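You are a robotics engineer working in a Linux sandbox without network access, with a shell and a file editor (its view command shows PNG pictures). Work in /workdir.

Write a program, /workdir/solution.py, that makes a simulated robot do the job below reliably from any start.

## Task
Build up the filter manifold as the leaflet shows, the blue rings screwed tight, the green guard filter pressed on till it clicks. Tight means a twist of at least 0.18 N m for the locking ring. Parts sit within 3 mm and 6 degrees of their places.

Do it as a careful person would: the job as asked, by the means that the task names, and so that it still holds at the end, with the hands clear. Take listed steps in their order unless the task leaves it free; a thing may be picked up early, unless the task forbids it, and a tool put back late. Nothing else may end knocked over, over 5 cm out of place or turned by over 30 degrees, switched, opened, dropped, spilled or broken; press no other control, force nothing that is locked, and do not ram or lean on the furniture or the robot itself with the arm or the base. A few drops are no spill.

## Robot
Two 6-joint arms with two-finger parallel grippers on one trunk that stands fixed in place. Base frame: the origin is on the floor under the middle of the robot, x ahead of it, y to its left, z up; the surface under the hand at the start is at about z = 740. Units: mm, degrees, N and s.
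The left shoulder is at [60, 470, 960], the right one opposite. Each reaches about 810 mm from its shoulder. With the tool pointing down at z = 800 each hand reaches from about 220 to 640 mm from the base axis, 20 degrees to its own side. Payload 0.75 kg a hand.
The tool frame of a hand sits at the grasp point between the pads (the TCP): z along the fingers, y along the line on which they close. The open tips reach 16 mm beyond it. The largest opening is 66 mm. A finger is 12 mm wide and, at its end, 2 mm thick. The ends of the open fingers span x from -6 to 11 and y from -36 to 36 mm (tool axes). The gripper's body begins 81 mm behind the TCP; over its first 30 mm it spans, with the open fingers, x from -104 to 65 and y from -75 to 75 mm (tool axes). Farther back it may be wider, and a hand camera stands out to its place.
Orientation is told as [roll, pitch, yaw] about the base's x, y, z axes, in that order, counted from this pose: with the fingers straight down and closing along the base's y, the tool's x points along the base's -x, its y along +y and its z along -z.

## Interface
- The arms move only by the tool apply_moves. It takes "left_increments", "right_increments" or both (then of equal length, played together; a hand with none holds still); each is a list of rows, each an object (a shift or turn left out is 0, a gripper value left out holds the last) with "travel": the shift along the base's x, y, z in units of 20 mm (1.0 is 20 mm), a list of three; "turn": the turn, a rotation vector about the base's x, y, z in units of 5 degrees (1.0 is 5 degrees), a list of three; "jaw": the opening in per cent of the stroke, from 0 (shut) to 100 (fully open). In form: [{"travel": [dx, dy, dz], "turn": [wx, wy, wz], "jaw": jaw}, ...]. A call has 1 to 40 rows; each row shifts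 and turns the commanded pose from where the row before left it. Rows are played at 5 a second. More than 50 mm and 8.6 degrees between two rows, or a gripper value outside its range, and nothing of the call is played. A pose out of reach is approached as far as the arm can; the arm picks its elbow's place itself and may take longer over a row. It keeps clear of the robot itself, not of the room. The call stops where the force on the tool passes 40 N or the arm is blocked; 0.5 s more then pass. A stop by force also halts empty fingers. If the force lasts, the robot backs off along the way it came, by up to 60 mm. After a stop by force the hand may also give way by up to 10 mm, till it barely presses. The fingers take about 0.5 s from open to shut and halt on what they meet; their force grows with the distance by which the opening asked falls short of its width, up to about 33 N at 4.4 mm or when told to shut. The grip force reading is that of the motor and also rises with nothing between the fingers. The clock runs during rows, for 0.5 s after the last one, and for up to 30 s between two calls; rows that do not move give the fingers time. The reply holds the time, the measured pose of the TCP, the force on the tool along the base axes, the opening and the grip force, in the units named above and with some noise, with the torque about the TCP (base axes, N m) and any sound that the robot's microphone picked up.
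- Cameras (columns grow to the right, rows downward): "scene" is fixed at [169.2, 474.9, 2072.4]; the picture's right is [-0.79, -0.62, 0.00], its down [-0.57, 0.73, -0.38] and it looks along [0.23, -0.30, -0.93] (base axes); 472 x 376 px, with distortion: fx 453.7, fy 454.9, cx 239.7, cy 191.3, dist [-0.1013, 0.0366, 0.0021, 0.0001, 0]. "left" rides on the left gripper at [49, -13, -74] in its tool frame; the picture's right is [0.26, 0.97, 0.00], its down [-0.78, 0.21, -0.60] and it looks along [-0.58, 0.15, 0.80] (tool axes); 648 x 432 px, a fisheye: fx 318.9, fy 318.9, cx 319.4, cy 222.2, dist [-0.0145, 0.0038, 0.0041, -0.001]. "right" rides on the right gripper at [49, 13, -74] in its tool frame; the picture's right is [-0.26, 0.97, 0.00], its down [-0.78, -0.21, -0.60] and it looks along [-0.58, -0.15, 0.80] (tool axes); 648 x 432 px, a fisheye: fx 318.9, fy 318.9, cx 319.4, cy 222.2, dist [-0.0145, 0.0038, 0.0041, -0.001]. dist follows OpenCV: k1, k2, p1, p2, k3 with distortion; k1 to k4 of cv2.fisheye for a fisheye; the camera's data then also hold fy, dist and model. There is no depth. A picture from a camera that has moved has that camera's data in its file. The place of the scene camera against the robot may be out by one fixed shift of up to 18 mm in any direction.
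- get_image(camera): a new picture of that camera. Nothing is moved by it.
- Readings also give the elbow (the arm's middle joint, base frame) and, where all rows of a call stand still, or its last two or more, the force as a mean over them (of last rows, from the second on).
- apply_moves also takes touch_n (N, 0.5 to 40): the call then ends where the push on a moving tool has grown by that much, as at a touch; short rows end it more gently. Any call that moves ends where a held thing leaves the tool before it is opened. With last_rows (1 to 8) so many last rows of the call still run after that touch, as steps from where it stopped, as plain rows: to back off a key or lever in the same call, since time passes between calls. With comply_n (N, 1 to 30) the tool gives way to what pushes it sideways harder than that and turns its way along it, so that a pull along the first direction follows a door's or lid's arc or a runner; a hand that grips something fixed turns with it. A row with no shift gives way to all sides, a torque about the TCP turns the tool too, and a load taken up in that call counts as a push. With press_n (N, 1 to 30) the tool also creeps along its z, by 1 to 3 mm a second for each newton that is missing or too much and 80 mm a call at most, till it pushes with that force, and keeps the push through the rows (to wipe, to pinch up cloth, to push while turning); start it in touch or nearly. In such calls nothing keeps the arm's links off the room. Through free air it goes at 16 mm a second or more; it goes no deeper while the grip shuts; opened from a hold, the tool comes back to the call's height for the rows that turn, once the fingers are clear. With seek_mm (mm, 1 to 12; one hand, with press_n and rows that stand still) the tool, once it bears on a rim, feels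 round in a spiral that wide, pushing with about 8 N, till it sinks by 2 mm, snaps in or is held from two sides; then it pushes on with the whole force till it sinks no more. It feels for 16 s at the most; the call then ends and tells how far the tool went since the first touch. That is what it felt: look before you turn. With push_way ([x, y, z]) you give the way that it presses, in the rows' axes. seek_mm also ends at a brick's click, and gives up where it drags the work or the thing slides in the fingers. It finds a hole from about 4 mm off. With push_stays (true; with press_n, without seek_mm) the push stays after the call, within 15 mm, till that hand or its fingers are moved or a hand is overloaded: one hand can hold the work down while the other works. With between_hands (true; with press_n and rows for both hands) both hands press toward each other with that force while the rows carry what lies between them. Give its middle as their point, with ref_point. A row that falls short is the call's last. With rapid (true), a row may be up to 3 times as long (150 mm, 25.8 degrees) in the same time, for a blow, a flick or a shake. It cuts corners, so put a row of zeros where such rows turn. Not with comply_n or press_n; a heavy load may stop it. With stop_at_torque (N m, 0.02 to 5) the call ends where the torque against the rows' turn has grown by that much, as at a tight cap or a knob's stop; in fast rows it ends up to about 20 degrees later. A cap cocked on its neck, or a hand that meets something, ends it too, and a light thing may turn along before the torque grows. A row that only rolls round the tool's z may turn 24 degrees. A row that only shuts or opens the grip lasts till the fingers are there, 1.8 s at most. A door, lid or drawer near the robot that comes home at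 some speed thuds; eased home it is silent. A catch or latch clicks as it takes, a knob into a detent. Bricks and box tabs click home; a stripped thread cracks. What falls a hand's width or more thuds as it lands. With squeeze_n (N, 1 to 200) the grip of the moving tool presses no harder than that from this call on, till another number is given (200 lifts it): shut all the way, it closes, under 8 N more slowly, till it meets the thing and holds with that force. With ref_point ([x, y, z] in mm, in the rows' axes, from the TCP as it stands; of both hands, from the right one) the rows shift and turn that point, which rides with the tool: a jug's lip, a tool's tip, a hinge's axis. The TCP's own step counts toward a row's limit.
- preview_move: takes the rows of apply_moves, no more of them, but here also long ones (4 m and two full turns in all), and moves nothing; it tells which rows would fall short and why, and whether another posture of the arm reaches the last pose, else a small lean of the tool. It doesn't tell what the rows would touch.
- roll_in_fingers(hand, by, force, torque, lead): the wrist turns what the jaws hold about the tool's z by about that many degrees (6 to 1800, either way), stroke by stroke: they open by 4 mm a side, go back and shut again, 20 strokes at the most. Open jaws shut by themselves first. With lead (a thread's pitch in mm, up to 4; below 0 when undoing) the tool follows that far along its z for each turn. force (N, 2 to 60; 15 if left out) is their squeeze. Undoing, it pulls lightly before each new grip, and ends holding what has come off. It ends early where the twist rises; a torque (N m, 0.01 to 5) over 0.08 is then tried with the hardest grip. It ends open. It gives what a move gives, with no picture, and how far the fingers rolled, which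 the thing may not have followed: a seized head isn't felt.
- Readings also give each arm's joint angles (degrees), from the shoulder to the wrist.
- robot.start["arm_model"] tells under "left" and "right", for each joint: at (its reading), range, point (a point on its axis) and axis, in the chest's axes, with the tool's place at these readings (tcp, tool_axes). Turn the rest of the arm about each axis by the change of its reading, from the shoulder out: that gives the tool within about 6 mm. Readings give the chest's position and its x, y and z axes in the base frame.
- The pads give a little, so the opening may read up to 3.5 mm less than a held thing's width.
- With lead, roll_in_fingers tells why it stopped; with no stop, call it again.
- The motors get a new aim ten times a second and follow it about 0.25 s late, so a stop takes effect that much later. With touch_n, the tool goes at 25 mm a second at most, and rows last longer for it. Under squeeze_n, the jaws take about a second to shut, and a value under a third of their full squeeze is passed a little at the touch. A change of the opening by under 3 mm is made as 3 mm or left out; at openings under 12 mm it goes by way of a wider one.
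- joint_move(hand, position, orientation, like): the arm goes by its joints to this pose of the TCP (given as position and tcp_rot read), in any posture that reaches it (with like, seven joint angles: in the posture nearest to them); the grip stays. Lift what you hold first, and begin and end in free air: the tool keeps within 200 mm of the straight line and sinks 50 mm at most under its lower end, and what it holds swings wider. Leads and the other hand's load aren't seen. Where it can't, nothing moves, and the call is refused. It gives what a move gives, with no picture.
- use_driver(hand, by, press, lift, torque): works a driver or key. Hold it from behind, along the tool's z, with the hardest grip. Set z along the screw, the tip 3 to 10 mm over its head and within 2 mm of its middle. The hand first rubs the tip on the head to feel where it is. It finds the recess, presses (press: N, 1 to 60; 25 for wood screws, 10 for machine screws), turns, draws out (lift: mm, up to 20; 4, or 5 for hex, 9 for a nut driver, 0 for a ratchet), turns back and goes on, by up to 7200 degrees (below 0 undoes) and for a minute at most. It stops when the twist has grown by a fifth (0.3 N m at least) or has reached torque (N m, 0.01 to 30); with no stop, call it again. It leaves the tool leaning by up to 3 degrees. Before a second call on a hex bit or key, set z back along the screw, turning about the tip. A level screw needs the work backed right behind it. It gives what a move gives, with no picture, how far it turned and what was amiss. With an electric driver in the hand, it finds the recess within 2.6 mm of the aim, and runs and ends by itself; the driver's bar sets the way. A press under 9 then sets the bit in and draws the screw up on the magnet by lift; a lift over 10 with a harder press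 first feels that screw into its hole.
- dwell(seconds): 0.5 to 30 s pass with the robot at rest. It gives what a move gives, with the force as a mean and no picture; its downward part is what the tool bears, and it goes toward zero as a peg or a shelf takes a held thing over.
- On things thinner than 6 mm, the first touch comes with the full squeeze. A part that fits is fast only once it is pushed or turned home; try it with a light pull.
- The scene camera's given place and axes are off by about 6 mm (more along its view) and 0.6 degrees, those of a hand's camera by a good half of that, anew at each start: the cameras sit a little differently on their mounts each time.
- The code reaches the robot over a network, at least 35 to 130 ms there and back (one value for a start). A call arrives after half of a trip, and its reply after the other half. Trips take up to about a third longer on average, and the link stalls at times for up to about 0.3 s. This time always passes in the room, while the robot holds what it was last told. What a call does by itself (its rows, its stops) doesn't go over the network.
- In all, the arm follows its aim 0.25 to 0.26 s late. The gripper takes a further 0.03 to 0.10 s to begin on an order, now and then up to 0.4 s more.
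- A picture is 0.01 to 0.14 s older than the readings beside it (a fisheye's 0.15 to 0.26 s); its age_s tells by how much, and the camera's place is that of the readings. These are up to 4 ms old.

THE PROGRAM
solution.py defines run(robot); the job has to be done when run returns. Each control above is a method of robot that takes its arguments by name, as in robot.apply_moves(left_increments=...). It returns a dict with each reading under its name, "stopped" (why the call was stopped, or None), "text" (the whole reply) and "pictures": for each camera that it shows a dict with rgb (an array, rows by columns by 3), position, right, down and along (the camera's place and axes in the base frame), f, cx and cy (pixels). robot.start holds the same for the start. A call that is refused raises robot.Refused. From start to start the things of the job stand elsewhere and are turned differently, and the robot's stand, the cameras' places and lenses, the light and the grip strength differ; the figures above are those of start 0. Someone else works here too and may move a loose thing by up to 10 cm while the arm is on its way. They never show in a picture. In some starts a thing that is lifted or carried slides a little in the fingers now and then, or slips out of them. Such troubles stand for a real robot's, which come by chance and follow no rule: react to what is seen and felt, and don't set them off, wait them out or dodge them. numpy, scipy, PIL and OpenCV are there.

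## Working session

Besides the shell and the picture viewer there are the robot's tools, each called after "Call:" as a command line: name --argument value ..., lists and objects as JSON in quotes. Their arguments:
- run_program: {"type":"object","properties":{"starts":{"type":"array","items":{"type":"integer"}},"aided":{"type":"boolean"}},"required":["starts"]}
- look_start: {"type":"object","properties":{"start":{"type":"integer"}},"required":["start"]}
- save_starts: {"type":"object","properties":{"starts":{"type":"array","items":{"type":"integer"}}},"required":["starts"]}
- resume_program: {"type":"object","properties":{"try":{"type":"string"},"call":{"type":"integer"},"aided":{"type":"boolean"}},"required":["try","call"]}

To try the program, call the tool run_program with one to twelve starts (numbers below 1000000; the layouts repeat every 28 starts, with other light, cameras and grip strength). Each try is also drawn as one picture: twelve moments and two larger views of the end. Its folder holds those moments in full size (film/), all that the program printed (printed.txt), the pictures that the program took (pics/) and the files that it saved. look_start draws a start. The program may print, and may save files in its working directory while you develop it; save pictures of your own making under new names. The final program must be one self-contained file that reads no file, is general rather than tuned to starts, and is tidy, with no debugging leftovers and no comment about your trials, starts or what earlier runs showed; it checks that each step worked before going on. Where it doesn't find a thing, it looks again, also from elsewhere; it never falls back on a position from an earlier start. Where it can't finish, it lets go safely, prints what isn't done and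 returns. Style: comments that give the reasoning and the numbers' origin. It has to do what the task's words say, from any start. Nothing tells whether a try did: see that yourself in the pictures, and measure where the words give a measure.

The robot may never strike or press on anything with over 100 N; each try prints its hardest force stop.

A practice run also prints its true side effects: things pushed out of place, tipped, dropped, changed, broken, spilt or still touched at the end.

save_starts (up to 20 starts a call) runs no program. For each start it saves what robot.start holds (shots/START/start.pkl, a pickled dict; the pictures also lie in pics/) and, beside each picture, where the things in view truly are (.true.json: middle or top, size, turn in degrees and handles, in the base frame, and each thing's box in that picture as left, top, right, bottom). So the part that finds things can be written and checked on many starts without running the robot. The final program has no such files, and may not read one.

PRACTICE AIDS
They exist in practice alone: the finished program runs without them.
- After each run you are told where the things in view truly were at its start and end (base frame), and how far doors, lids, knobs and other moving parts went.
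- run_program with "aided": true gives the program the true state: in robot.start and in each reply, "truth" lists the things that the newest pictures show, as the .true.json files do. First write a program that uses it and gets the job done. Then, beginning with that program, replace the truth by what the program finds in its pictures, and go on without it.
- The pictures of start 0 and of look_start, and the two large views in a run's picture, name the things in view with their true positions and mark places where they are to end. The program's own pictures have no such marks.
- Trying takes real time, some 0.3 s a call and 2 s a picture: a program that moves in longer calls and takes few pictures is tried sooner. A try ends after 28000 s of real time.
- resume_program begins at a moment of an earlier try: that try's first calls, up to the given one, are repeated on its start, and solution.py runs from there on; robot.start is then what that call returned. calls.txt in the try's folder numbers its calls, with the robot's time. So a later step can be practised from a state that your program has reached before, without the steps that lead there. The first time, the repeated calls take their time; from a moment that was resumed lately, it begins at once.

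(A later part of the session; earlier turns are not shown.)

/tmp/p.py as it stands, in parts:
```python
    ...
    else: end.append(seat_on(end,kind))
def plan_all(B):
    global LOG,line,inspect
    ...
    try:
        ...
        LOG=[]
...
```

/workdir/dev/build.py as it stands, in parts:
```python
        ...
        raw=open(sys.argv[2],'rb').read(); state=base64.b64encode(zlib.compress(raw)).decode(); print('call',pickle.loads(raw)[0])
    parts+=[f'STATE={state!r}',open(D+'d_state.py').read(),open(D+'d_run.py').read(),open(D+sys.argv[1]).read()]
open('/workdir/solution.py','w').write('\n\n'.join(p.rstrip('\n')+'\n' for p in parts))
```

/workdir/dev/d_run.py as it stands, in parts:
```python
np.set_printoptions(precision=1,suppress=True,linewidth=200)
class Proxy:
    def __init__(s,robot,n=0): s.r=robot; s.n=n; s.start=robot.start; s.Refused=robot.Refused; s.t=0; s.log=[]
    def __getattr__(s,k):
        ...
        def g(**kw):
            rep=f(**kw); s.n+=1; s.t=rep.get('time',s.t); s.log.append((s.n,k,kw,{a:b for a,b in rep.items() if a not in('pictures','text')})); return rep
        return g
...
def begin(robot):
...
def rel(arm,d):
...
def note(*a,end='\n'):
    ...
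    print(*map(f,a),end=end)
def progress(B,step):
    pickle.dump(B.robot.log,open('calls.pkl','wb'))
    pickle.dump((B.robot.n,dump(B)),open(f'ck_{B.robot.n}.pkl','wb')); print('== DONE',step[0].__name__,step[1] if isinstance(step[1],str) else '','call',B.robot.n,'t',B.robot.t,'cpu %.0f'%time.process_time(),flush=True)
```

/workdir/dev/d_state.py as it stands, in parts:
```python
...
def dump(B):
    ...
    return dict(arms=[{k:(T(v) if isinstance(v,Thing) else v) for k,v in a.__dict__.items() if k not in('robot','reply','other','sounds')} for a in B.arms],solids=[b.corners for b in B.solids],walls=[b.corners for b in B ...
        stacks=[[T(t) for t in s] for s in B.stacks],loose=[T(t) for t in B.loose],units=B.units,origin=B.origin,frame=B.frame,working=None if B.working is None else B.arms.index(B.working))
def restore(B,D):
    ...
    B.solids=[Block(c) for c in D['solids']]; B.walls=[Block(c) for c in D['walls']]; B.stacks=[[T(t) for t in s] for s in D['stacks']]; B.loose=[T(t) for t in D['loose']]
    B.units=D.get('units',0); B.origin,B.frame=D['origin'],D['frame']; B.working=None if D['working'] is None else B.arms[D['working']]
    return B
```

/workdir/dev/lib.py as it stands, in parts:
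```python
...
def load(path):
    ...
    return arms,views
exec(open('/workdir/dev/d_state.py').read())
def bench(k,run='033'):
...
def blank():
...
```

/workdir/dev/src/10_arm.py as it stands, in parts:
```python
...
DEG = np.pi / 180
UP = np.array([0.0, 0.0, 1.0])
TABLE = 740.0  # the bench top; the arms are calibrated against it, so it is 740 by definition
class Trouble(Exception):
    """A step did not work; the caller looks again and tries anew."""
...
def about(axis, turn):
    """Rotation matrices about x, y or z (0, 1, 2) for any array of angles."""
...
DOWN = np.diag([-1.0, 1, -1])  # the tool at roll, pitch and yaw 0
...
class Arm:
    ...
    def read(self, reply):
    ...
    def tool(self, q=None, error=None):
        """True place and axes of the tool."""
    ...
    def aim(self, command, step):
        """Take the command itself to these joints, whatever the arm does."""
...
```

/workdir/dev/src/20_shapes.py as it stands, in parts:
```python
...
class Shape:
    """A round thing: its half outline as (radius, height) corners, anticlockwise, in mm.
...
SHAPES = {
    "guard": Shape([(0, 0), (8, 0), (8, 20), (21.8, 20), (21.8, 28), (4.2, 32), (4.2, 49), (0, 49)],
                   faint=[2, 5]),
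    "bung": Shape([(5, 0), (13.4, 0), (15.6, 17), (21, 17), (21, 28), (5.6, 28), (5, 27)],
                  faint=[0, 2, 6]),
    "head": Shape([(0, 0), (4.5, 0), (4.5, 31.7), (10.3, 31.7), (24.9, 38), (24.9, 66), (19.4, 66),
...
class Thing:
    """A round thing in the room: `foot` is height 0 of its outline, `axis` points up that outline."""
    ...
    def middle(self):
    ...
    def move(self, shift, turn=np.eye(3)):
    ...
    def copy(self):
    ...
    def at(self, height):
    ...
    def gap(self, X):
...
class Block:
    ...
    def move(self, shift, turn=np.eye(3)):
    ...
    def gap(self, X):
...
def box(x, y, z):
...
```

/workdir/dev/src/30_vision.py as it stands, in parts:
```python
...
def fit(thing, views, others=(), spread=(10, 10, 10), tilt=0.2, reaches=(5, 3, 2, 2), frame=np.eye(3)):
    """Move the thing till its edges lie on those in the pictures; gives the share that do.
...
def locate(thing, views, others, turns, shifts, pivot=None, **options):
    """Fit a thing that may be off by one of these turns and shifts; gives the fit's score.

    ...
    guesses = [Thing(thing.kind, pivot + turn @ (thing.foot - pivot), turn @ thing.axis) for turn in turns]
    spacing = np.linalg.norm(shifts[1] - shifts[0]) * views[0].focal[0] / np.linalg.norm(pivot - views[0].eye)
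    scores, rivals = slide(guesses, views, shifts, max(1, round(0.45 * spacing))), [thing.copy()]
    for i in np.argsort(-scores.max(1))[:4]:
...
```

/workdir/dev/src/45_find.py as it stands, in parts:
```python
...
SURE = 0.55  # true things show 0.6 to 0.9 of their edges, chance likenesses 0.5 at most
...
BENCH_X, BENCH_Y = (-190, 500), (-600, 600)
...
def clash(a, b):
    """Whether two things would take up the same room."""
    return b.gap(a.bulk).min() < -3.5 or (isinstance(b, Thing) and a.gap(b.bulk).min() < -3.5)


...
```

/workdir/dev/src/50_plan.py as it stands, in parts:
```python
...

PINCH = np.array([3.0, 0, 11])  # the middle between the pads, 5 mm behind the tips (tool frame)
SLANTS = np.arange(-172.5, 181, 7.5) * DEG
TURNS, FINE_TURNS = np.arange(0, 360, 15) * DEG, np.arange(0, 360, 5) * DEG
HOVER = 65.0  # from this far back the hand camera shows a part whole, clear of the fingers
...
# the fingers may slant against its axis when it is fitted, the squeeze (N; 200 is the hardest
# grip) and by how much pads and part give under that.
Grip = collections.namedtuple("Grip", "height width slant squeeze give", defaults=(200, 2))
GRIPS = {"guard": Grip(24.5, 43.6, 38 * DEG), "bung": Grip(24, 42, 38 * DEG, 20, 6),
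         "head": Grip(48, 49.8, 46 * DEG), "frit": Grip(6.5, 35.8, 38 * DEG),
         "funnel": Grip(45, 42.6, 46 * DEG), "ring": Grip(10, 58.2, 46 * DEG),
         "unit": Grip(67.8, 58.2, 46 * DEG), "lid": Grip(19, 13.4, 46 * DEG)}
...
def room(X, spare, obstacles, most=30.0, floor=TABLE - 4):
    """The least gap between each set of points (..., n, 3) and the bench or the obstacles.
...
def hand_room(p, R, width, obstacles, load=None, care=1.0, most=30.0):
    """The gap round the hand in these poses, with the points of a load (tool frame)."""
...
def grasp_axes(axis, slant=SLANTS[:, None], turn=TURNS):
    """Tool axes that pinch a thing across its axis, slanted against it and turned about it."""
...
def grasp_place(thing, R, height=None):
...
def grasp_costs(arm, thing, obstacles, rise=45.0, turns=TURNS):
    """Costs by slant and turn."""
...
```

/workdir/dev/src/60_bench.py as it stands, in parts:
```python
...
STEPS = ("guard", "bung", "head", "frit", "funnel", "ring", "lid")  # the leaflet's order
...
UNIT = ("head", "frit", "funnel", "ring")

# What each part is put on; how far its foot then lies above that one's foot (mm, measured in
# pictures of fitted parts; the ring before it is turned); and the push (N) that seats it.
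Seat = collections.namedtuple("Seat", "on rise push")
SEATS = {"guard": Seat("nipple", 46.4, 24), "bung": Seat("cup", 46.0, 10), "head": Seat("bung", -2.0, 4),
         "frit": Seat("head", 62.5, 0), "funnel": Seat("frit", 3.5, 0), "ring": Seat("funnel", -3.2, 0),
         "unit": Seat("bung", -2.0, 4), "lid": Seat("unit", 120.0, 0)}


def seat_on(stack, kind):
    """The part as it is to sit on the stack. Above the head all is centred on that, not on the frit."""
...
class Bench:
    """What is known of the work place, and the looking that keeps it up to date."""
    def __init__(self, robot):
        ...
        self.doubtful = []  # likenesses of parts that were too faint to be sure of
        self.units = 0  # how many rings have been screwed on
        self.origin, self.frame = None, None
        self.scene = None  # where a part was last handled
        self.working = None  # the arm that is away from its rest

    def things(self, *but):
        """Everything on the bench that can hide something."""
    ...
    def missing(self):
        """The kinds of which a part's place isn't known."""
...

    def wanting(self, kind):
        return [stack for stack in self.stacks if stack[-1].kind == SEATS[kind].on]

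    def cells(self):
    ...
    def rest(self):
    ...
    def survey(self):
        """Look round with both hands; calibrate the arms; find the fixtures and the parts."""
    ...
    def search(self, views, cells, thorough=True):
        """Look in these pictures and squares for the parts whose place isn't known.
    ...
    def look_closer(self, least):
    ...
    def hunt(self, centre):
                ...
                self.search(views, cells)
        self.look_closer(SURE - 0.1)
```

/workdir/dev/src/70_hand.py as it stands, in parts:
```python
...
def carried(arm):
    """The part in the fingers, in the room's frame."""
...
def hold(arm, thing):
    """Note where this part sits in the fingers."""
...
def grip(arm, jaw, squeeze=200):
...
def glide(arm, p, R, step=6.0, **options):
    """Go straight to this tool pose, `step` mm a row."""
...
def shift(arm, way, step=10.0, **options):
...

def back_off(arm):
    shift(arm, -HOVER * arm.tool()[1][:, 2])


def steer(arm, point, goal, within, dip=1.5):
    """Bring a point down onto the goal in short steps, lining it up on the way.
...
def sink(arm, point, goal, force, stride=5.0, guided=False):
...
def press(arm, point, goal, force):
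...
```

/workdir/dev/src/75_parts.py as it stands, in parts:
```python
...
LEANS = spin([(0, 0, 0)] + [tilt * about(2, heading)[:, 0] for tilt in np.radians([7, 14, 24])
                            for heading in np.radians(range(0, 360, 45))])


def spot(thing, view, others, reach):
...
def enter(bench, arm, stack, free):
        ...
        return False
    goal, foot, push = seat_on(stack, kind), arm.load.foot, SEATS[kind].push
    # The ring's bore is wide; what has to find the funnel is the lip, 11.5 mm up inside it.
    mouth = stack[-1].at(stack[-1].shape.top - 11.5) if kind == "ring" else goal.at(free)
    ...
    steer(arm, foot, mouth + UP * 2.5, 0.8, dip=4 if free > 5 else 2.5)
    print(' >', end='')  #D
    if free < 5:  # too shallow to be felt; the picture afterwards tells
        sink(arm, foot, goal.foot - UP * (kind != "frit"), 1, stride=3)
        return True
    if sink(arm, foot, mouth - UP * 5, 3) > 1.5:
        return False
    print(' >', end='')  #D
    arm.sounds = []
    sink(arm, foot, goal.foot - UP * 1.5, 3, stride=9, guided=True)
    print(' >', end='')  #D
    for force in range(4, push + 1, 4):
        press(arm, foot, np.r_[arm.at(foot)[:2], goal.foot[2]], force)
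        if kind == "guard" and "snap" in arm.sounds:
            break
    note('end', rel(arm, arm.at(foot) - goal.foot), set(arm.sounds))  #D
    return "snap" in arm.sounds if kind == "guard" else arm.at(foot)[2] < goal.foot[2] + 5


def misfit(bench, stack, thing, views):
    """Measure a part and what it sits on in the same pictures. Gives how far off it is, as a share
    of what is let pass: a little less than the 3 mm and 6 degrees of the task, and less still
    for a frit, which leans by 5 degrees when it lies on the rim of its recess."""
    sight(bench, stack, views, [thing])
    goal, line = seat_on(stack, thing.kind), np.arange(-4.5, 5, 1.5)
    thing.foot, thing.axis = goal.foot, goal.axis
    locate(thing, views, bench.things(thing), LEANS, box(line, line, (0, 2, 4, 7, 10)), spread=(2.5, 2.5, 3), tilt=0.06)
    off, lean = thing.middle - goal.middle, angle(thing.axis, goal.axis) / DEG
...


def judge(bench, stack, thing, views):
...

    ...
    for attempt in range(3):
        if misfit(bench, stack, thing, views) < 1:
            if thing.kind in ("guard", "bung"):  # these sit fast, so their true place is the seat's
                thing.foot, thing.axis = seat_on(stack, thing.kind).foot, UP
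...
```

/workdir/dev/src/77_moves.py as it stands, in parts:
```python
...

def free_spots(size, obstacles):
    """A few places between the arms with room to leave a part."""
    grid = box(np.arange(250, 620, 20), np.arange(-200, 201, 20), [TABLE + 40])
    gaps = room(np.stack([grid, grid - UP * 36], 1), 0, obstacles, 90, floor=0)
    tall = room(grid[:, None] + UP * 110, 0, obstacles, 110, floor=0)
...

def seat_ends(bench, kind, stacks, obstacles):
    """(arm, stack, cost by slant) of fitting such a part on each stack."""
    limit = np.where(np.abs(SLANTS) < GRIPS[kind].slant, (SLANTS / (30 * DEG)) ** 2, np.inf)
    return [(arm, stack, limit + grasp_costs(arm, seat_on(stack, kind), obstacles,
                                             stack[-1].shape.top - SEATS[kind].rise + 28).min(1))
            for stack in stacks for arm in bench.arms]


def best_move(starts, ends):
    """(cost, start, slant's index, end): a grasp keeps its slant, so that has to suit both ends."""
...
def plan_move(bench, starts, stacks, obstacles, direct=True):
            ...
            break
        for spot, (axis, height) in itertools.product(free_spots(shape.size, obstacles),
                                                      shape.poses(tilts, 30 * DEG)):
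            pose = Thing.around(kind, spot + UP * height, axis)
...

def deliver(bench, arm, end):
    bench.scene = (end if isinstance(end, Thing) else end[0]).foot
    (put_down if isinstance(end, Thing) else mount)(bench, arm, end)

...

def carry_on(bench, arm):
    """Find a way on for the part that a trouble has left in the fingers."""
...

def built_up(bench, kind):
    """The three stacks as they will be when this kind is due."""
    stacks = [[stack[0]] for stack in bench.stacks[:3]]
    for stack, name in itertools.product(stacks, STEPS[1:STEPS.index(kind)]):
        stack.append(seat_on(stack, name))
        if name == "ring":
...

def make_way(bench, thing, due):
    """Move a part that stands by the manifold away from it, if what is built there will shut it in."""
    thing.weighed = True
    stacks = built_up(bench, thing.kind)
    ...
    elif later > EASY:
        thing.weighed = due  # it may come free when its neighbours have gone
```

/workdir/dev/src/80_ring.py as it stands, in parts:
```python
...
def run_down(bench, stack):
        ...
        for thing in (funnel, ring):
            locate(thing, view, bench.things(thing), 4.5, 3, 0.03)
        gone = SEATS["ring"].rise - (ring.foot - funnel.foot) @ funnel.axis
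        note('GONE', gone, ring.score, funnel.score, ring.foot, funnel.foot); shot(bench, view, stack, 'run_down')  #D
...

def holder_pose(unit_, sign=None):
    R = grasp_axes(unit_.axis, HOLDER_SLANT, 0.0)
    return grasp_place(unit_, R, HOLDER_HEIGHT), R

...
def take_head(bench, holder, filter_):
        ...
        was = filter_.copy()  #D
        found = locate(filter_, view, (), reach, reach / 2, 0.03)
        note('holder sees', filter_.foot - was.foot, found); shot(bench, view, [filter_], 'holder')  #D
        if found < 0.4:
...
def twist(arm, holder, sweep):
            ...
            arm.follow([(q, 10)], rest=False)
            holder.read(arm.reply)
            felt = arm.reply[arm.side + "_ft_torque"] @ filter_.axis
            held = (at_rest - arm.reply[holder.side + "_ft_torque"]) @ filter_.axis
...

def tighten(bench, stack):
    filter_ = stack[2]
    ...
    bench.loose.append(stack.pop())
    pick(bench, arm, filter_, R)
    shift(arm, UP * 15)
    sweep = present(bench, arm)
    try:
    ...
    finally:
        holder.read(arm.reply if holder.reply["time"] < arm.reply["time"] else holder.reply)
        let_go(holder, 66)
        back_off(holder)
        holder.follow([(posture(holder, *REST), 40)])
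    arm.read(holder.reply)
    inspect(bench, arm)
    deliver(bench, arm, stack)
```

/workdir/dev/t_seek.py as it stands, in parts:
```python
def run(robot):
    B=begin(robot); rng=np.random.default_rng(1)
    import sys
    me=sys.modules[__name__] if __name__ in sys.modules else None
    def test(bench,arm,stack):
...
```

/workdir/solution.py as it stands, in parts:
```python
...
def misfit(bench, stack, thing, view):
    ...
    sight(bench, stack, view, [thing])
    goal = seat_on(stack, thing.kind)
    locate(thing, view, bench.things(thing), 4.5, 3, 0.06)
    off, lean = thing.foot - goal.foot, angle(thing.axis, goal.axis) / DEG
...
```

```bash
cd /workdir/dev; python3 - <<'E'
def sub(f,a,b,n=1):
    s=open('src/'+f).read(); assert a in s,(f,a); open('src/'+f,'w').write(s.replace(a,b) if n==0 else s.replace(a,b,n))
sub('20_shapes.py','''Shape([(5, 0), (13.4, 0), (15.6, 17), (21, 17), (21, 28), (5.6, 28), (5, 27)],
                  faint=[0, 2, 6]),''','''Shape([(5, 0), (13.4, 0), (15.6, 17.5), (21, 17.5), (21, 28), (7, 28), (5, 26)],
                  faint=[0, 2, 5]),''')
sub('50_plan.py','Grip(24, 42, 38 * DEG, 20, 6)','Grip(24, 42, 38 * DEG, 8, 4)')
sub('50_plan.py','''# grip) and by how much pads and part give under that.''','''# grip) and by how much pads and part give under that. A bung goes oval under more than a light grip.''')
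sub('50_plan.py','''PINCH = np.array([3.0, 0, 11])  # the middle between the pads, 5 mm behind the tips (tool frame)
''','''TIPS = np.array([3.0, 0, 16])  # the middle between the fingertips (tool frame)
PINCH = TIPS - (0, 0, 5)  # where parts are held
''')
sub('45_find.py','''    return b.gap(a.bulk).min() < -3.5 or (''','''    return b.gap(np.vstack([a.bulk, a.middle])).min() < -3.5 or (''')
sub('60_bench.py','''pictures of fitted parts; the ring before it is turned); and the push (N) that seats it.
Seat = collections.namedtuple("Seat", "on rise push")
SEATS = {"guard": Seat("nipple", 46.4, 24), "bung": Seat("cup", 46.0, 10), "head": Seat("bung", -2.0, 4),
         "frit": Seat("head", 62.5, 0), "funnel": Seat("frit", 3.5, 0), "ring": Seat("funnel", -3.2, 0),
         "unit": Seat("bung", -2.0, 4), "lid": Seat("unit", 120.0, 0)}
''','''pictures of fitted parts; the ring before it is turned).
Seat = collections.namedtuple("Seat", "on rise")
SEATS = {"guard": Seat("nipple", 46.4), "bung": Seat("cup", 46.0), "head": Seat("bung", -2.0),
         "frit": Seat("head", 62.5), "funnel": Seat("frit", 3.5), "ring": Seat("funnel", -3.2),
         "unit": Seat("bung", -2.0), "lid": Seat("unit", 120.0)}
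''')
sub('60_bench.py','''# What each part is put on; how far''','''# What each part is put on, and how far''')
sub('60_bench.py','''        self.units = 0  # how many rings have been screwed on
''','''        self.units = 0  # how many rings have been screwed on
        self.unchecked = []  # stacks that may have been disturbed
        self.lost = []  # the kinds that the last hunt left missing
''')
sub('60_bench.py','''    def wanting(self, kind):
        return [stack for stack in self.stacks if stack[-1].kind == SEATS[kind].on]
''','''    def under(self, thing):
        """The stacks on which a loose thing lies: none, as a rule."""
        return [stack for stack in self.stacks if thing.middle[2] > TABLE + 52
                and np.linalg.norm((thing.middle - stack[0].foot)[:2]) < 30]

    def wanting(self, kind, but=None):
        """The stacks that are ready for this kind and have nothing else lying on them."""
        taken = sum((self.under(thing) for thing in self.loose if thing is not but), [])
        return [stack for stack in self.stacks if stack[-1].kind == SEATS[kind].on and stack not in taken]
''')
sub('60_bench.py','''        self.look_closer(SURE - 0.1)
''','''        self.look_closer(SURE - 0.1)
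        self.lost = self.missing()
''')
# parts
sub('75_parts.py','''    goal, foot, push = seat_on(stack, kind), arm.load.foot, SEATS[kind].push
''','''    goal, foot = seat_on(stack, kind), arm.load.foot
''')
sub('75_parts.py','''    print(' >', end='')  #D
    for force in range(4, push + 1, 4):
        press(arm, foot, np.r_[arm.at(foot)[:2], goal.foot[2]], force)
        if kind == "guard" and "snap" in arm.sounds:
            break
    note('end', rel(arm, arm.at(foot) - goal.foot), set(arm.sounds))  #D
    return "snap" in arm.sounds if kind == "guard" else arm.at(foot)[2] < goal.foot[2] + 5
''','''    print(' >', end='')  #D
    if kind == "guard":  # it clicks at 12 to 24 N, and from 26 N on it slides in the fingers
        for force in range(8, 29, 4):
            if "snap" not in arm.sounds:
                press(arm, foot, np.r_[arm.at(foot)[:2], goal.foot[2]], force)
    note('end', rel(arm, arm.at(foot) - goal.foot), set(arm.sounds))  #D
    return "snap" in arm.sounds if kind == "guard" else arm.at(foot)[2] < goal.foot[2] + min(free / 2, 8)


def tamp(arm, bung):
    """Press a bung home with the fingertips either side of its bore. It seats at 6 to 10 N."""
    R, top = arm.tool()[1], bung.at(bung.shape.top)
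    glide(arm, top + UP * 22 - R @ TIPS, R)
    grip(arm, 24)
    steer(arm, TIPS, top + UP * 8, 1.5, dip=6)
    print(' >', end='')  #D
    sink(arm, TIPS, top - UP * 2, 1)
    print(' >', end='')  #D
    arm.sounds = []  #D
    for force in (8, 15):
        press(arm, TIPS, np.r_[arm.at(TIPS)[:2], top[2] - 1], force)
    note('tamped', rel(arm, arm.at(TIPS) - top), set(arm.sounds))  #D
    arm.aim(arm.q, 8)
''')
sub('75_parts.py','''    back_off(arm)
    if not judge(''','''    if thing.kind == "bung":
        tamp(arm, seat_on(stack, "bung"))
    back_off(arm, jaw)
    if not judge(''')
sub('70_hand.py','''def back_off(arm):
    shift(arm, -HOVER * arm.tool()[1][:, 2])
''','''def back_off(arm, jaw=None):
    shift(arm, -HOVER * arm.tool()[1][:, 2], jaw=jaw)
''')
sub('75_parts.py','''        if misfit(bench, stack, thing, views) < 1:
''','''        if misfit(bench, stack, thing, views) < (2 if thing.kind == "guard" else 1):  # that one has clicked
''')
# moves
sub('77_moves.py','''def free_spots(size, obstacles):
    """A few places between the arms with room to leave a part."""
    grid = box(np.arange(250, 620, 20), np.arange(-200, 201, 20), [TABLE + 40])
''','''def free_spots(bench, size, obstacles):
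    """A few places between the arms, well in from the bench's edge, with room to leave a part."""
    grid = box(np.arange(250, 620, 20), np.arange(-200, 201, 20), [TABLE + 40])
    grid = grid[(grid - bench.origin) @ bench.frame[:, 0] > BENCH_X[0] + size + 20]
''')
sub('77_moves.py','free_spots(shape.size, obstacles),\n                                                      shape','free_spots(bench, shape.size, obstacles),\n                                                      shape')
sub('77_moves.py','''    """(arm, stack, cost by slant) of fitting such a part on each stack."""
    limit = np.where(np.abs(SLANTS) < GRIPS[kind].slant, (SLANTS / (30 * DEG)) ** 2, np.inf)
    return [(arm, stack, limit + grasp_costs(arm, seat_on(stack, kind), obstacles,
                                             stack[-1].shape.top - SEATS[kind].rise + 28).min(1))
''','''    """(arm, stack, cost by slant) of fitting such a part on each stack.

    Below 0 a slant puts the camera over the part, which then hides its seat."""
    limit = np.where(np.abs(SLANTS) < GRIPS[kind].slant,
                     ((SLANTS - 8 * DEG) / np.where(SLANTS < 8 * DEG, 11 * DEG, 25 * DEG)) ** 2, np.inf)
    return [(arm, stack, limit + grasp_costs(arm, seat_on(stack, kind), obstacles,
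                                             stack[-1].shape.top - SEATS[kind].rise + ABOVE).min(1))
''')
sub('77_moves.py','''def deliver(bench, arm, end):
''','''def deliver(bench, arm, end):
    arm.load.tries += 1
''')
s=open('src/77_moves.py').read(); i=s.index('def carry_on'); j=s.index('def built_up'); k=s.index('def make_way')
s=s[:i]+s[j:k].replace('''    """The three stacks as they will be when this kind is due."""
    stacks = [[stack[0]] for stack in bench.stacks[:3]]
    for stack, name in itertools.product(stacks, STEPS[1:STEPS.index(kind)]):
''','''    """The stacks for this kind as they will be when it is due."""
    stacks = [[stack[0]] for stack in (bench.stacks[3:] if kind == "guard" else bench.stacks[:3])]
    for stack, name in itertools.product(stacks, STEPS[1:STEPS.index("head" if kind == "unit" else kind)]):
''')+'''def take_off(bench, thing):
    """Take a part that lies askew on a stack: to be fitted anew if a seat is ready, else to the bench."""
    stacks, obstacles = bench.wanting(thing.kind, thing), bench.obstacles(thing)
    starts = starts_of(bench, thing, bench.obstacles(thing, *sum(bench.under(thing), [])[-1:]))
    move(bench, *plan_move(bench, starts, stacks or built_up(bench, thing.kind), obstacles, direct=bool(stacks)))


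def carry_on(bench, arm):
    """Find a way on for the part that a trouble has left in the fingers; after three tries, a new grasp."""
    thing, stacks = arm.load, bench.wanting(arm.load.kind)
    likeness = (UP @ about(1, -SLANTS) @ DOWN) @ thing.axis
    start = Start(arm, thing, np.where(likeness == likeness.max(), 0, np.inf)[:, None])
    deliver(bench, arm, plan_move(bench, [start], stacks or built_up(bench, thing.kind), bench.obstacles(),
                                  direct=bool(stacks) and thing.tries < 3)[2])


'''+s[k:].replace('''def make_way(bench, thing, due):''','''def make_way(bench, thing, step):''').replace("thing.weighed = True","thing.weigh_at = len(STEPS)").replace("thing.weighed = due ","thing.weigh_at = step + 1 ")
open('src/77_moves.py','w').write(s)
# ring
sub('80_ring.py','def holder_pose(unit_, sign=None):\n    R = grasp_axes(unit_.axis, HOLDER_SLANT, 0.0)\n    return grasp_place(unit_, R, HOLDER_HEIGHT), R','def holder_pose(filter_):\n    R = grasp_axes(filter_.axis, HOLDER_SLANT, 0.0)\n    return grasp_place(filter_, R, HOLDER_HEIGHT), R')
sub('80_ring.py','''            locate(thing, view, bench.things(thing), 4.5, 3, 0.03)
''','''            locate(thing, [view], bench.things(thing), LEANS[:1], NEAR, spread=(2.5, 2.5, 3), tilt=0.03)
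''')
sub('80_ring.py','''        found = locate(filter_, view, (), reach, reach / 2, 0.03)
''','''        line = np.linspace(-reach, reach, 9)
        found = locate(filter_, [view], (), LEANS[:1], box(line, line, line), spread=[reach / 2] * 3, tilt=0.03)
''')
sub('80_ring.py','''            holder.read(arm.reply)
''','')
sub('80_ring.py','''        holder.read(arm.reply if holder.reply["time"] < arm.reply["time"] else holder.reply)
''','')
sub('80_ring.py','''    arm.read(holder.reply)
''','')
sub('80_ring.py','''    pick(bench, arm, filter_, R)
    shift(arm, UP * 15)
''','''    check_lift(bench, arm, stack, pick(bench, arm, filter_, R))
    shift(arm, UP * 15)
''')
sub('80_ring.py','''def tighten(''','''def check_lift(bench, arm, stack, view):
    """See that the ring has brought the funnel up with it, and so the head."""
    parts = list(stack)
    for kind in UNIT[:3]:
        parts.append(seat_on(parts, kind))
    filter_ = carried(arm)
    ring = Thing("ring", filter_.at(GRIPS["unit"].height - GRIPS["ring"].height), filter_.axis)
    stayed, came = (fit(funnel, [view], [ring], spread=(2, 2, 2), tilt=0.03) for funnel in
                    (parts[-1].copy(), Thing("funnel", filter_.at(SHAPES["head"].top), filter_.axis)))
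    note('LIFT', stayed, came)  #D
    if stayed > max(0.5, came + 0.1):
        stack[:], arm.load = parts, ring.copy()
        hold(arm, ring)
        bench.units -= 1
        raise Trouble("the ring came up alone")


def tighten(''')
sub('75_parts.py','''                            for heading in np.radians(range(0, 360, 45))])
''','''                            for heading in np.radians(range(0, 360, 45))])
NEAR = box(np.arange(-4.5, 5, 1.5), np.arange(-4.5, 5, 1.5), (-4, -2, 0, 2, 4, 7, 10))
''')
sub('75_parts.py','''    goal, line = seat_on(stack, thing.kind), np.arange(-4.5, 5, 1.5)
''','''    goal = seat_on(stack, thing.kind)
''')
sub('75_parts.py','LEANS, box(line, line, (0, 2, 4, 7, 10)), spread','LEANS, NEAR, spread')
sub('30_vision.py','''    spacing = np.linalg.norm(shifts[1] - shifts[0]) * views[0].focal[0] / np.linalg.norm(pivot - views[0].eye)
''','''    spacing = np.linalg.norm(shifts[1] - shifts[0]) * views[0].focal[0] / np.linalg.norm(pivot - views[0].eye)  # px
''')
E
cat > src/90_job.py <<'E'
# ----------------------------------------------------------------------------- the job

def hunt(bench):
    """Look for what is missing. It may have fallen on a stack or off one, so those come first."""
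    note('HUNT', bench.missing())  #D
    bench.hunt(bench.scene)
    note('hunted', bench.missing())  #D


def next_step(bench):
    """(function, further arguments) of what is to be done next, by the leaflet's order."""
    for arm in bench.arms:
        if arm.load:
            return carry_on, arm
    if bench.unchecked:
        return check_stack, bench.unchecked[0]
    if set(bench.missing()) - set(bench.lost):
        return (hunt,)
    for thing in sorted(bench.loose, key=lambda thing: -thing.middle[2]):
        if bench.under(thing):
            return take_off, thing
    if any(thing.kind == "unit" for thing in bench.loose):
        return fetch, "unit"
    for stack in bench.stacks:
        if stack[-1].kind == "ring":
            return run_down, stack
        if stack[-1].kind == "unit" and not stack[-1].tight:
            return tighten, stack
    for step, kind in enumerate(STEPS):
        if bench.wanting(kind) and any(thing.kind == kind for thing in bench.loose):
            for thing in bench.loose:
                if thing.kind in STEPS[max(2, step + 1):] and thing.weigh_at <= step:
                    return make_way, thing, step
            return fetch, kind
    return None


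def get_clear(bench):
    """After a trouble, take the hand out from among things: straight up if laden, else backward."""
    arm = bench.working
    for _ in range(5 if arm else 0):
        p, R = arm.tool()
        if hand_room(p, R, arm.width, bench.obstacles(), arm.load and arm.load.skin) > 12 and p[2] > TABLE + 60:
            break
        shift(arm, 25 * (UP if arm.load else -R[:, 2]), 6)


def built(bench):
    """How far the work has got, counted in parts and tightened rings."""
    return sum(4 + thing.tight if thing.kind == "unit" else 1 for stack in bench.stacks for thing in stack[1:])


def work(bench):
    """Take step after step. It gives up after 14 troubles or 60 steps that bring the work no further."""
    best, troubles, steps, checked = 0, 0, 0, False
    while troubles < 14 and steps < 60:
        step = next_step(bench)
        if step is None:
            if checked:
                return
            bench.unchecked, bench.lost, checked = list(bench.stacks), [], True
            continue
        checked &= step[0] in (check_stack, hunt)
        try:
            step[0](bench, *step[1:])
            progress(bench, step)  #D
        except Trouble as trouble:
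            print("trying again:", trouble)
            troubles += 1
            if bench.missing() and bench.scene is not None:  # what is gone may have hit a stack
                bench.unchecked = [stack for stack in bench.stacks if len(stack) > 1 and stack[0].kind == "cup"
                                   and np.linalg.norm((stack[0].foot - bench.scene)[:2]) < 130]
            with contextlib.suppress(Trouble):
                get_clear(bench)
        steps += 1
        if built(bench) > best:
            best, troubles, steps = built(bench), 0, 0
E
python3 - <<'E'
s=open('d_run.py').read()
s=s.replace("            rep=f(**kw);","            if k=='get_image' and s.B is not None and s.B.origin is not None: pickle.dump((s.n+1,kw['camera'],sys._getframe(2).f_code.co_name,dump(s.B)),open('looks.pkl','ab'))\n            rep=f(**kw);").replace("s.t=0; s.log=[]","s.t=0; s.log=[]; s.B=None").replace("np.set_print","import sys\nnp.set_print")
s=s.replace("def progress(B,step):\n","def progress(B,step):\n    if B.robot.n==B.robot.__dict__.get('last'): return\n    B.robot.last=B.robot.n\n")
s=s.replace("step[1] if isinstance(step[1],str) else ''","*[a for a in step[1:] if isinstance(a,str)]")
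open('d_run.py','w').write(s)
s=open('d_state.py').read()
s=s.replace("units=B.units,","units=B.units,unchecked=[B.stacks.index(s) for s in B.unchecked],lost=B.lost,scene=B.scene,")
s=s.replace("    B.units=D.get","    B.unchecked=[B.stacks[i] for i in D.get('unchecked',[])]; B.lost=D.get('lost',[]); B.scene=D.get('scene')\n    B.units=D.get")
open('d_state.py','w').write(s)
E
cat > t_job.py <<'E'
ONE=False
def run(robot):
    B=begin(robot); B.robot.B=B
    if not STATE:
        B.survey(); progress(B,(Bench.survey,''))
        for t in B.loose:
            if t.axis[2]<.99 or t.score<.6: note(' odd',t.kind,t.middle,t.axis*10,t.score)
    if ONE:
        port=int(robot.start['left_position'][0])%3; w=Bench.wanting; print('PORT',port)
        Bench.wanting=lambda s,k,b=None:[x for x in w(s,k,b) if x is s.stacks[port] or x is s.stacks[3]]
    try: work(B); B.rest()
    finally: pickle.dump(B.robot.log,open('calls.pkl','wb'))
    print(' '*2100); print('END',[len(s) for s in B.stacks],built(B),B.robot.t)
E
sed -i 's/end.weighed=True/end.weigh_at=9/' /tmp/p.py; OMP_NUM_THREADS=1 timeout 560 python3 /tmp/p.py "LOGS[:12]" 2>&1 | cut -c1-330
```

```text
== 32 [440.9  45.7] [] liR15/24*0 buL22/10 <l0 120 m8> <l8 120 m8> <r8 120 m8> liR45/10 17 s
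== 33 [392.3  94.7] [] frR-15/23 fuR30/12*0 <l0 120 m8> <l8 120 m8> <r8 120 m8> liR0/12*0 23 s
== 36 [390.6  97.6] [] heL142/25*90 heR45/10 heR-135/28*90 heR90/16*62 fuR-38/14*0 <l0 120 m8> <l8 120 m8> <r8 120 m8> liR0/12*0 39 s
== 37 [439.5  44.2] [] fuL15/10*0 heR-128/25*90 heR45/12 <l8 120 m8> <l0 120 m8> <r8 120 m8> liR45/10 25 s
== 39 [442.4  42.4] [] liL-22/15*0 TROUBLE no hand can take a head to its place 14 s
== 40 [490.6  95.7] [] fuL15/10*0 TROUBLE no hand can take a head to its place 14 s
== 43 [391.1  95.1] [] heL98/37*62 heR-68/20*62 heL-15/10 <l0 120 m8> <l8 120 m8> <r8 120 m8> 32 s
== 44 [443.4  45.8] [] fuL30/10*0 heL75/17*62 heL112/25*62 fuR45/10 <l8 120 m8> <l8 75 m8> <r8 120 m8> liL45/10 32 s
== 46 [389.5  44.2] ['head'] Traceback (most recent call last):
  File "/tmp/p.py", line 26, in <module>
    B,views=bench(k); B.loose=[]; B.search(views,B.cells()); print('==',k,B.origin[:2],B.missing(),end=' '); plan_all(B)
                                                                                                             ~~~~~~~~^^^
  File "/tmp/p.py", line 18, in plan_all
    s=st[1]; arm,R,sw=plan_strokes(B,s[-1],np.flatnonzero(np.abs(SLANTS)<GRIPS['ring'].slant)); u=Thing('unit',s[2].foot); s[2:]=[u]; u.tight=True; B.units+=1
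      ~~^^^
IndexError: tuple index out of range
```

```bash
cd /workdir/dev; python3 - <<'E'
s=open('/tmp/p.py').read()
s=s.replace("    B,views=bench(k); B.loose=[]; B.search(views,B.cells()); print","    B=getB(k); print").replace("def plan_all(B):","""def getB(k):
    f=f'/tmp/B{k}.pkl'
    if not os.path.exists(f): B,views=bench(k); B.loose=[]; B.search(views,B.cells()); pickle.dump(dump(B),open(f,'wb'))
    B=restore(blank(),pickle.load(open(f,'rb'))); B.lost=B.missing(); return B
def plan_all(B):""")
open('/tmp/p.py','w').write(s)
E
cat > /tmp/q.py <<'E'
import sys; sys.argv=['','[]']; exec(open('/tmp/p.py').read())
for k in (39,40):
    B=getB(k); plan_all(B)
    for t in B.loose:
        if t.kind=='head':
            st=starts_of(B,t,B.obstacles(t)); print(t.middle,t.axis,[(s.arm.side,[(round(SLANTS[i]/DEG),round(c,1)) for i,c in enumerate(s.costs.min(1)) if np.isfinite(c)]) for s in st])
    print([(a.side,s[0].foot,[(round(SLANTS[i]/DEG),round(x,1)) for i,x in enumerate(c) if np.isfinite(x)]) for a,s,c in seat_ends(B,'head',B.wanting('head'),B.obstacles())])
    print(free_spots(B,41,B.obstacles()))
E
OMP_NUM_THREADS=1 python3 /tmp/q.py 2>&1 | sed 's/np.float64//g' | cut -c1-700
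```

```text
liL-22/15*0 TROUBLE no hand can take a head to its place 15 s
[512.  103.7 764.7] [-1. -0. -0.] [('left', [(-112, (20.8)), (98, (12.2)), (105, (5.3)), (112, (4.9))]), ('right', [])]
[('left', array([441.8, -57.8, 740.2]), [(-45, (25.2)), (-38, (18.9)), (-30, (13.7)), (-22, (10.2)), (22, (1.0)), (30, (1.2)), (38, (2.5)), (45, (4.1))]), ('right', array([441.8, -57.8, 740.2]), [(-45, (24.8)), (-38, (18.4)), (-30, (12.9)), (-22, (8.6)), (-15, (5.2)), (-7, (2.8)), (0, (0.9)), (7, (0.3)), (15, (0.4)), (22, (0.7)), (30, (1.2)), (38, (2.6)), (45, (4.0))])]
[array([570., -40., 740.]), array([ 470., -200.,  740.]), array([ 610., -100.,  740.]), array([ 330., -180.,  740.])]
fuL15/10*0 TROUBLE no hand can take a head to its place 14 s
[673.9 264.9 759. ] [0.9 0.  0.5] [('left', [(-105, (11.3)), (-98, (3.3)), (-90, (2.7)), (-82, (4.3)), (82, (1.4)), (90, (0.7)), (98, (1.0)), (105, (1.9)), (112, (12.4))]), ('right', [])]
[('left', array([490.7,  -4.5, 740.1]), [(-45, (25.2)), (-38, (19.0)), (-30, (13.5)), (-22, (9.5)), (22, (0.7)), (30, (1.2)), (38, (2.4)), (45, (3.9))]), ('right', array([490.7,  -4.5, 740.1]), [(-45, (25.1)), (-38, (18.8)), (-30, (13.5)), (-22, (9.5)), (-15, (7.7)), (15, (2.4)), (22, (0.7)), (30, (1.2)), (38, (2.0)), (45, (3.8))])]
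[array([ 370., -200.,  740.]), array([610.,  20., 740.]), array([ 590., -200.,  740.]), array([550.,  60., 740.]), array([550., 140., 740.])]
```

```bash
cd /workdir/dev; python3 - <<'E'
s=open('src/77_moves.py').read(); i=s.index('def free_spots'); j=s.index('def seat_ends')
s=s[:i]+'''def free_spots(bench, size, obstacles):
    """Places with room to leave a part, well in from the bench's edge: some between the arms, some
    on each one's side."""
    grid = box(np.arange(250, 620, 20), np.arange(-420, 421, 20), [TABLE + 40])
    grid = grid[(grid - bench.origin) @ bench.frame[:, 0] > BENCH_X[0] + size + 10]
    gaps = room(np.stack([grid, grid - UP * 36], 1), 0, obstacles, 90, floor=0)
    tall = room(grid[:, None] + UP * 110, 0, obstacles, 110, floor=0)
    merit = np.where(gaps > size + 6, np.minimum(gaps - size, 35) + 0.3 * tall, -np.inf)
    merit, spots = merit - 0.12 * np.abs(grid[:, 1]) - 0.05 * np.abs(grid[:, 0] - 330), []
    for low, high, count in ((-180, 180, 5), (140, 420, 2), (-420, -140, 2)):
        for _ in range(count):
            offered = np.where((grid[:, 1] >= low) & (grid[:, 1] <= high), merit, -np.inf)
            if np.isfinite(offered.max()):
                spots.append(grid[offered.argmax()] * (1, 1, 0) + UP * TABLE)
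                merit[np.linalg.norm((grid - spots[-1])[:, :2], axis=1) < 70] = -np.inf
    return spots


'''+s[j:]
open('src/77_moves.py','w').write(s)
E
(OMP_NUM_THREADS=1 timeout 560 python3 /tmp/p.py "LOGS[0::2]" > /tmp/o1 2>&1 &  OMP_NUM_THREADS=1 timeout 560 python3 /tmp/p.py "LOGS[1::2]" > /tmp/o2 2>&1; wait); cat /tmp/o1 /tmp/o2 | cut -c1-250
```

```text
== 32 [440.9  45.7] [] liL15/22*0 buL22/10 <l0 120 m8> <l8 120 m8> <r8 120 m8> 21 s
== 36 [390.6  97.6] [] heL-128/19*90 heL142/24*90 fuR-38/14*0 <l0 120 m8> <l8 120 m8> <r8 120 m8> liR0/12*0 53 s
== 39 [442.4  42.4] [] liL-22/15*0 heL105/17*62 <l8 120 m8> <l8 75 m8> <r8 120 m8> 36 s
== 43 [391.1  95.1] [] heL-90/11*62 <l0 120 m8> <l8 120 m8> <r8 120 m8> 34 s
== 46 [389.5  44.2] ['head'] heR30/10*62 heL-75/11*62 <l8 120 m8> <r8 120 m8> 45 s
== 49 [385.4  96.2] [] fuL7/10*0 liR15/11*0 <l0 120 m8> <l8 120 m8> <r8 120 m8> liL38/16 27 s
== 33 [392.3  94.7] [] frR-15/23 fuR30/12*0 <l0 120 m8> <l8 120 m8> <r8 120 m8> liR0/12*0 30 s
== 37 [439.5  44.2] [] fuL15/10*0 heR-128/26*90 heR45/13 <l8 120 m8> <l0 120 m8> <r8 120 m8> liR45/10 30 s
== 40 [490.6  95.7] [] fuL7/9*0 heL90/12*62 <l8 120 m8> <l0 120 m8> <r30 90 m8> 30 s
== 44 [443.4  45.8] [] fuL7/9*0 heL75/17*62 heL112/27*62 <l8 120 m8> <l8 75 m8> <r8 120 m8> liL45/10 45 s
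== 47 [436.9  46.8] [] fuL30/13*0 buL-7/12*0 heL105/25*62 <l8 120 m8> <l0 120 m8> <r8 120 m8> 39 s
== 50 [386.4  92.6] [] heR22/14*62 heR60/14*62 fuR-7/10*0 <l0 120 m8> <l8 120 m8> <r8 120 m8> 48 s
```

```bash
cd /workdir/dev; python3 build.py t_job.py; python3 -m pyflakes ../solution.py 2>/dev/null | head
```

```text
(no output)
```

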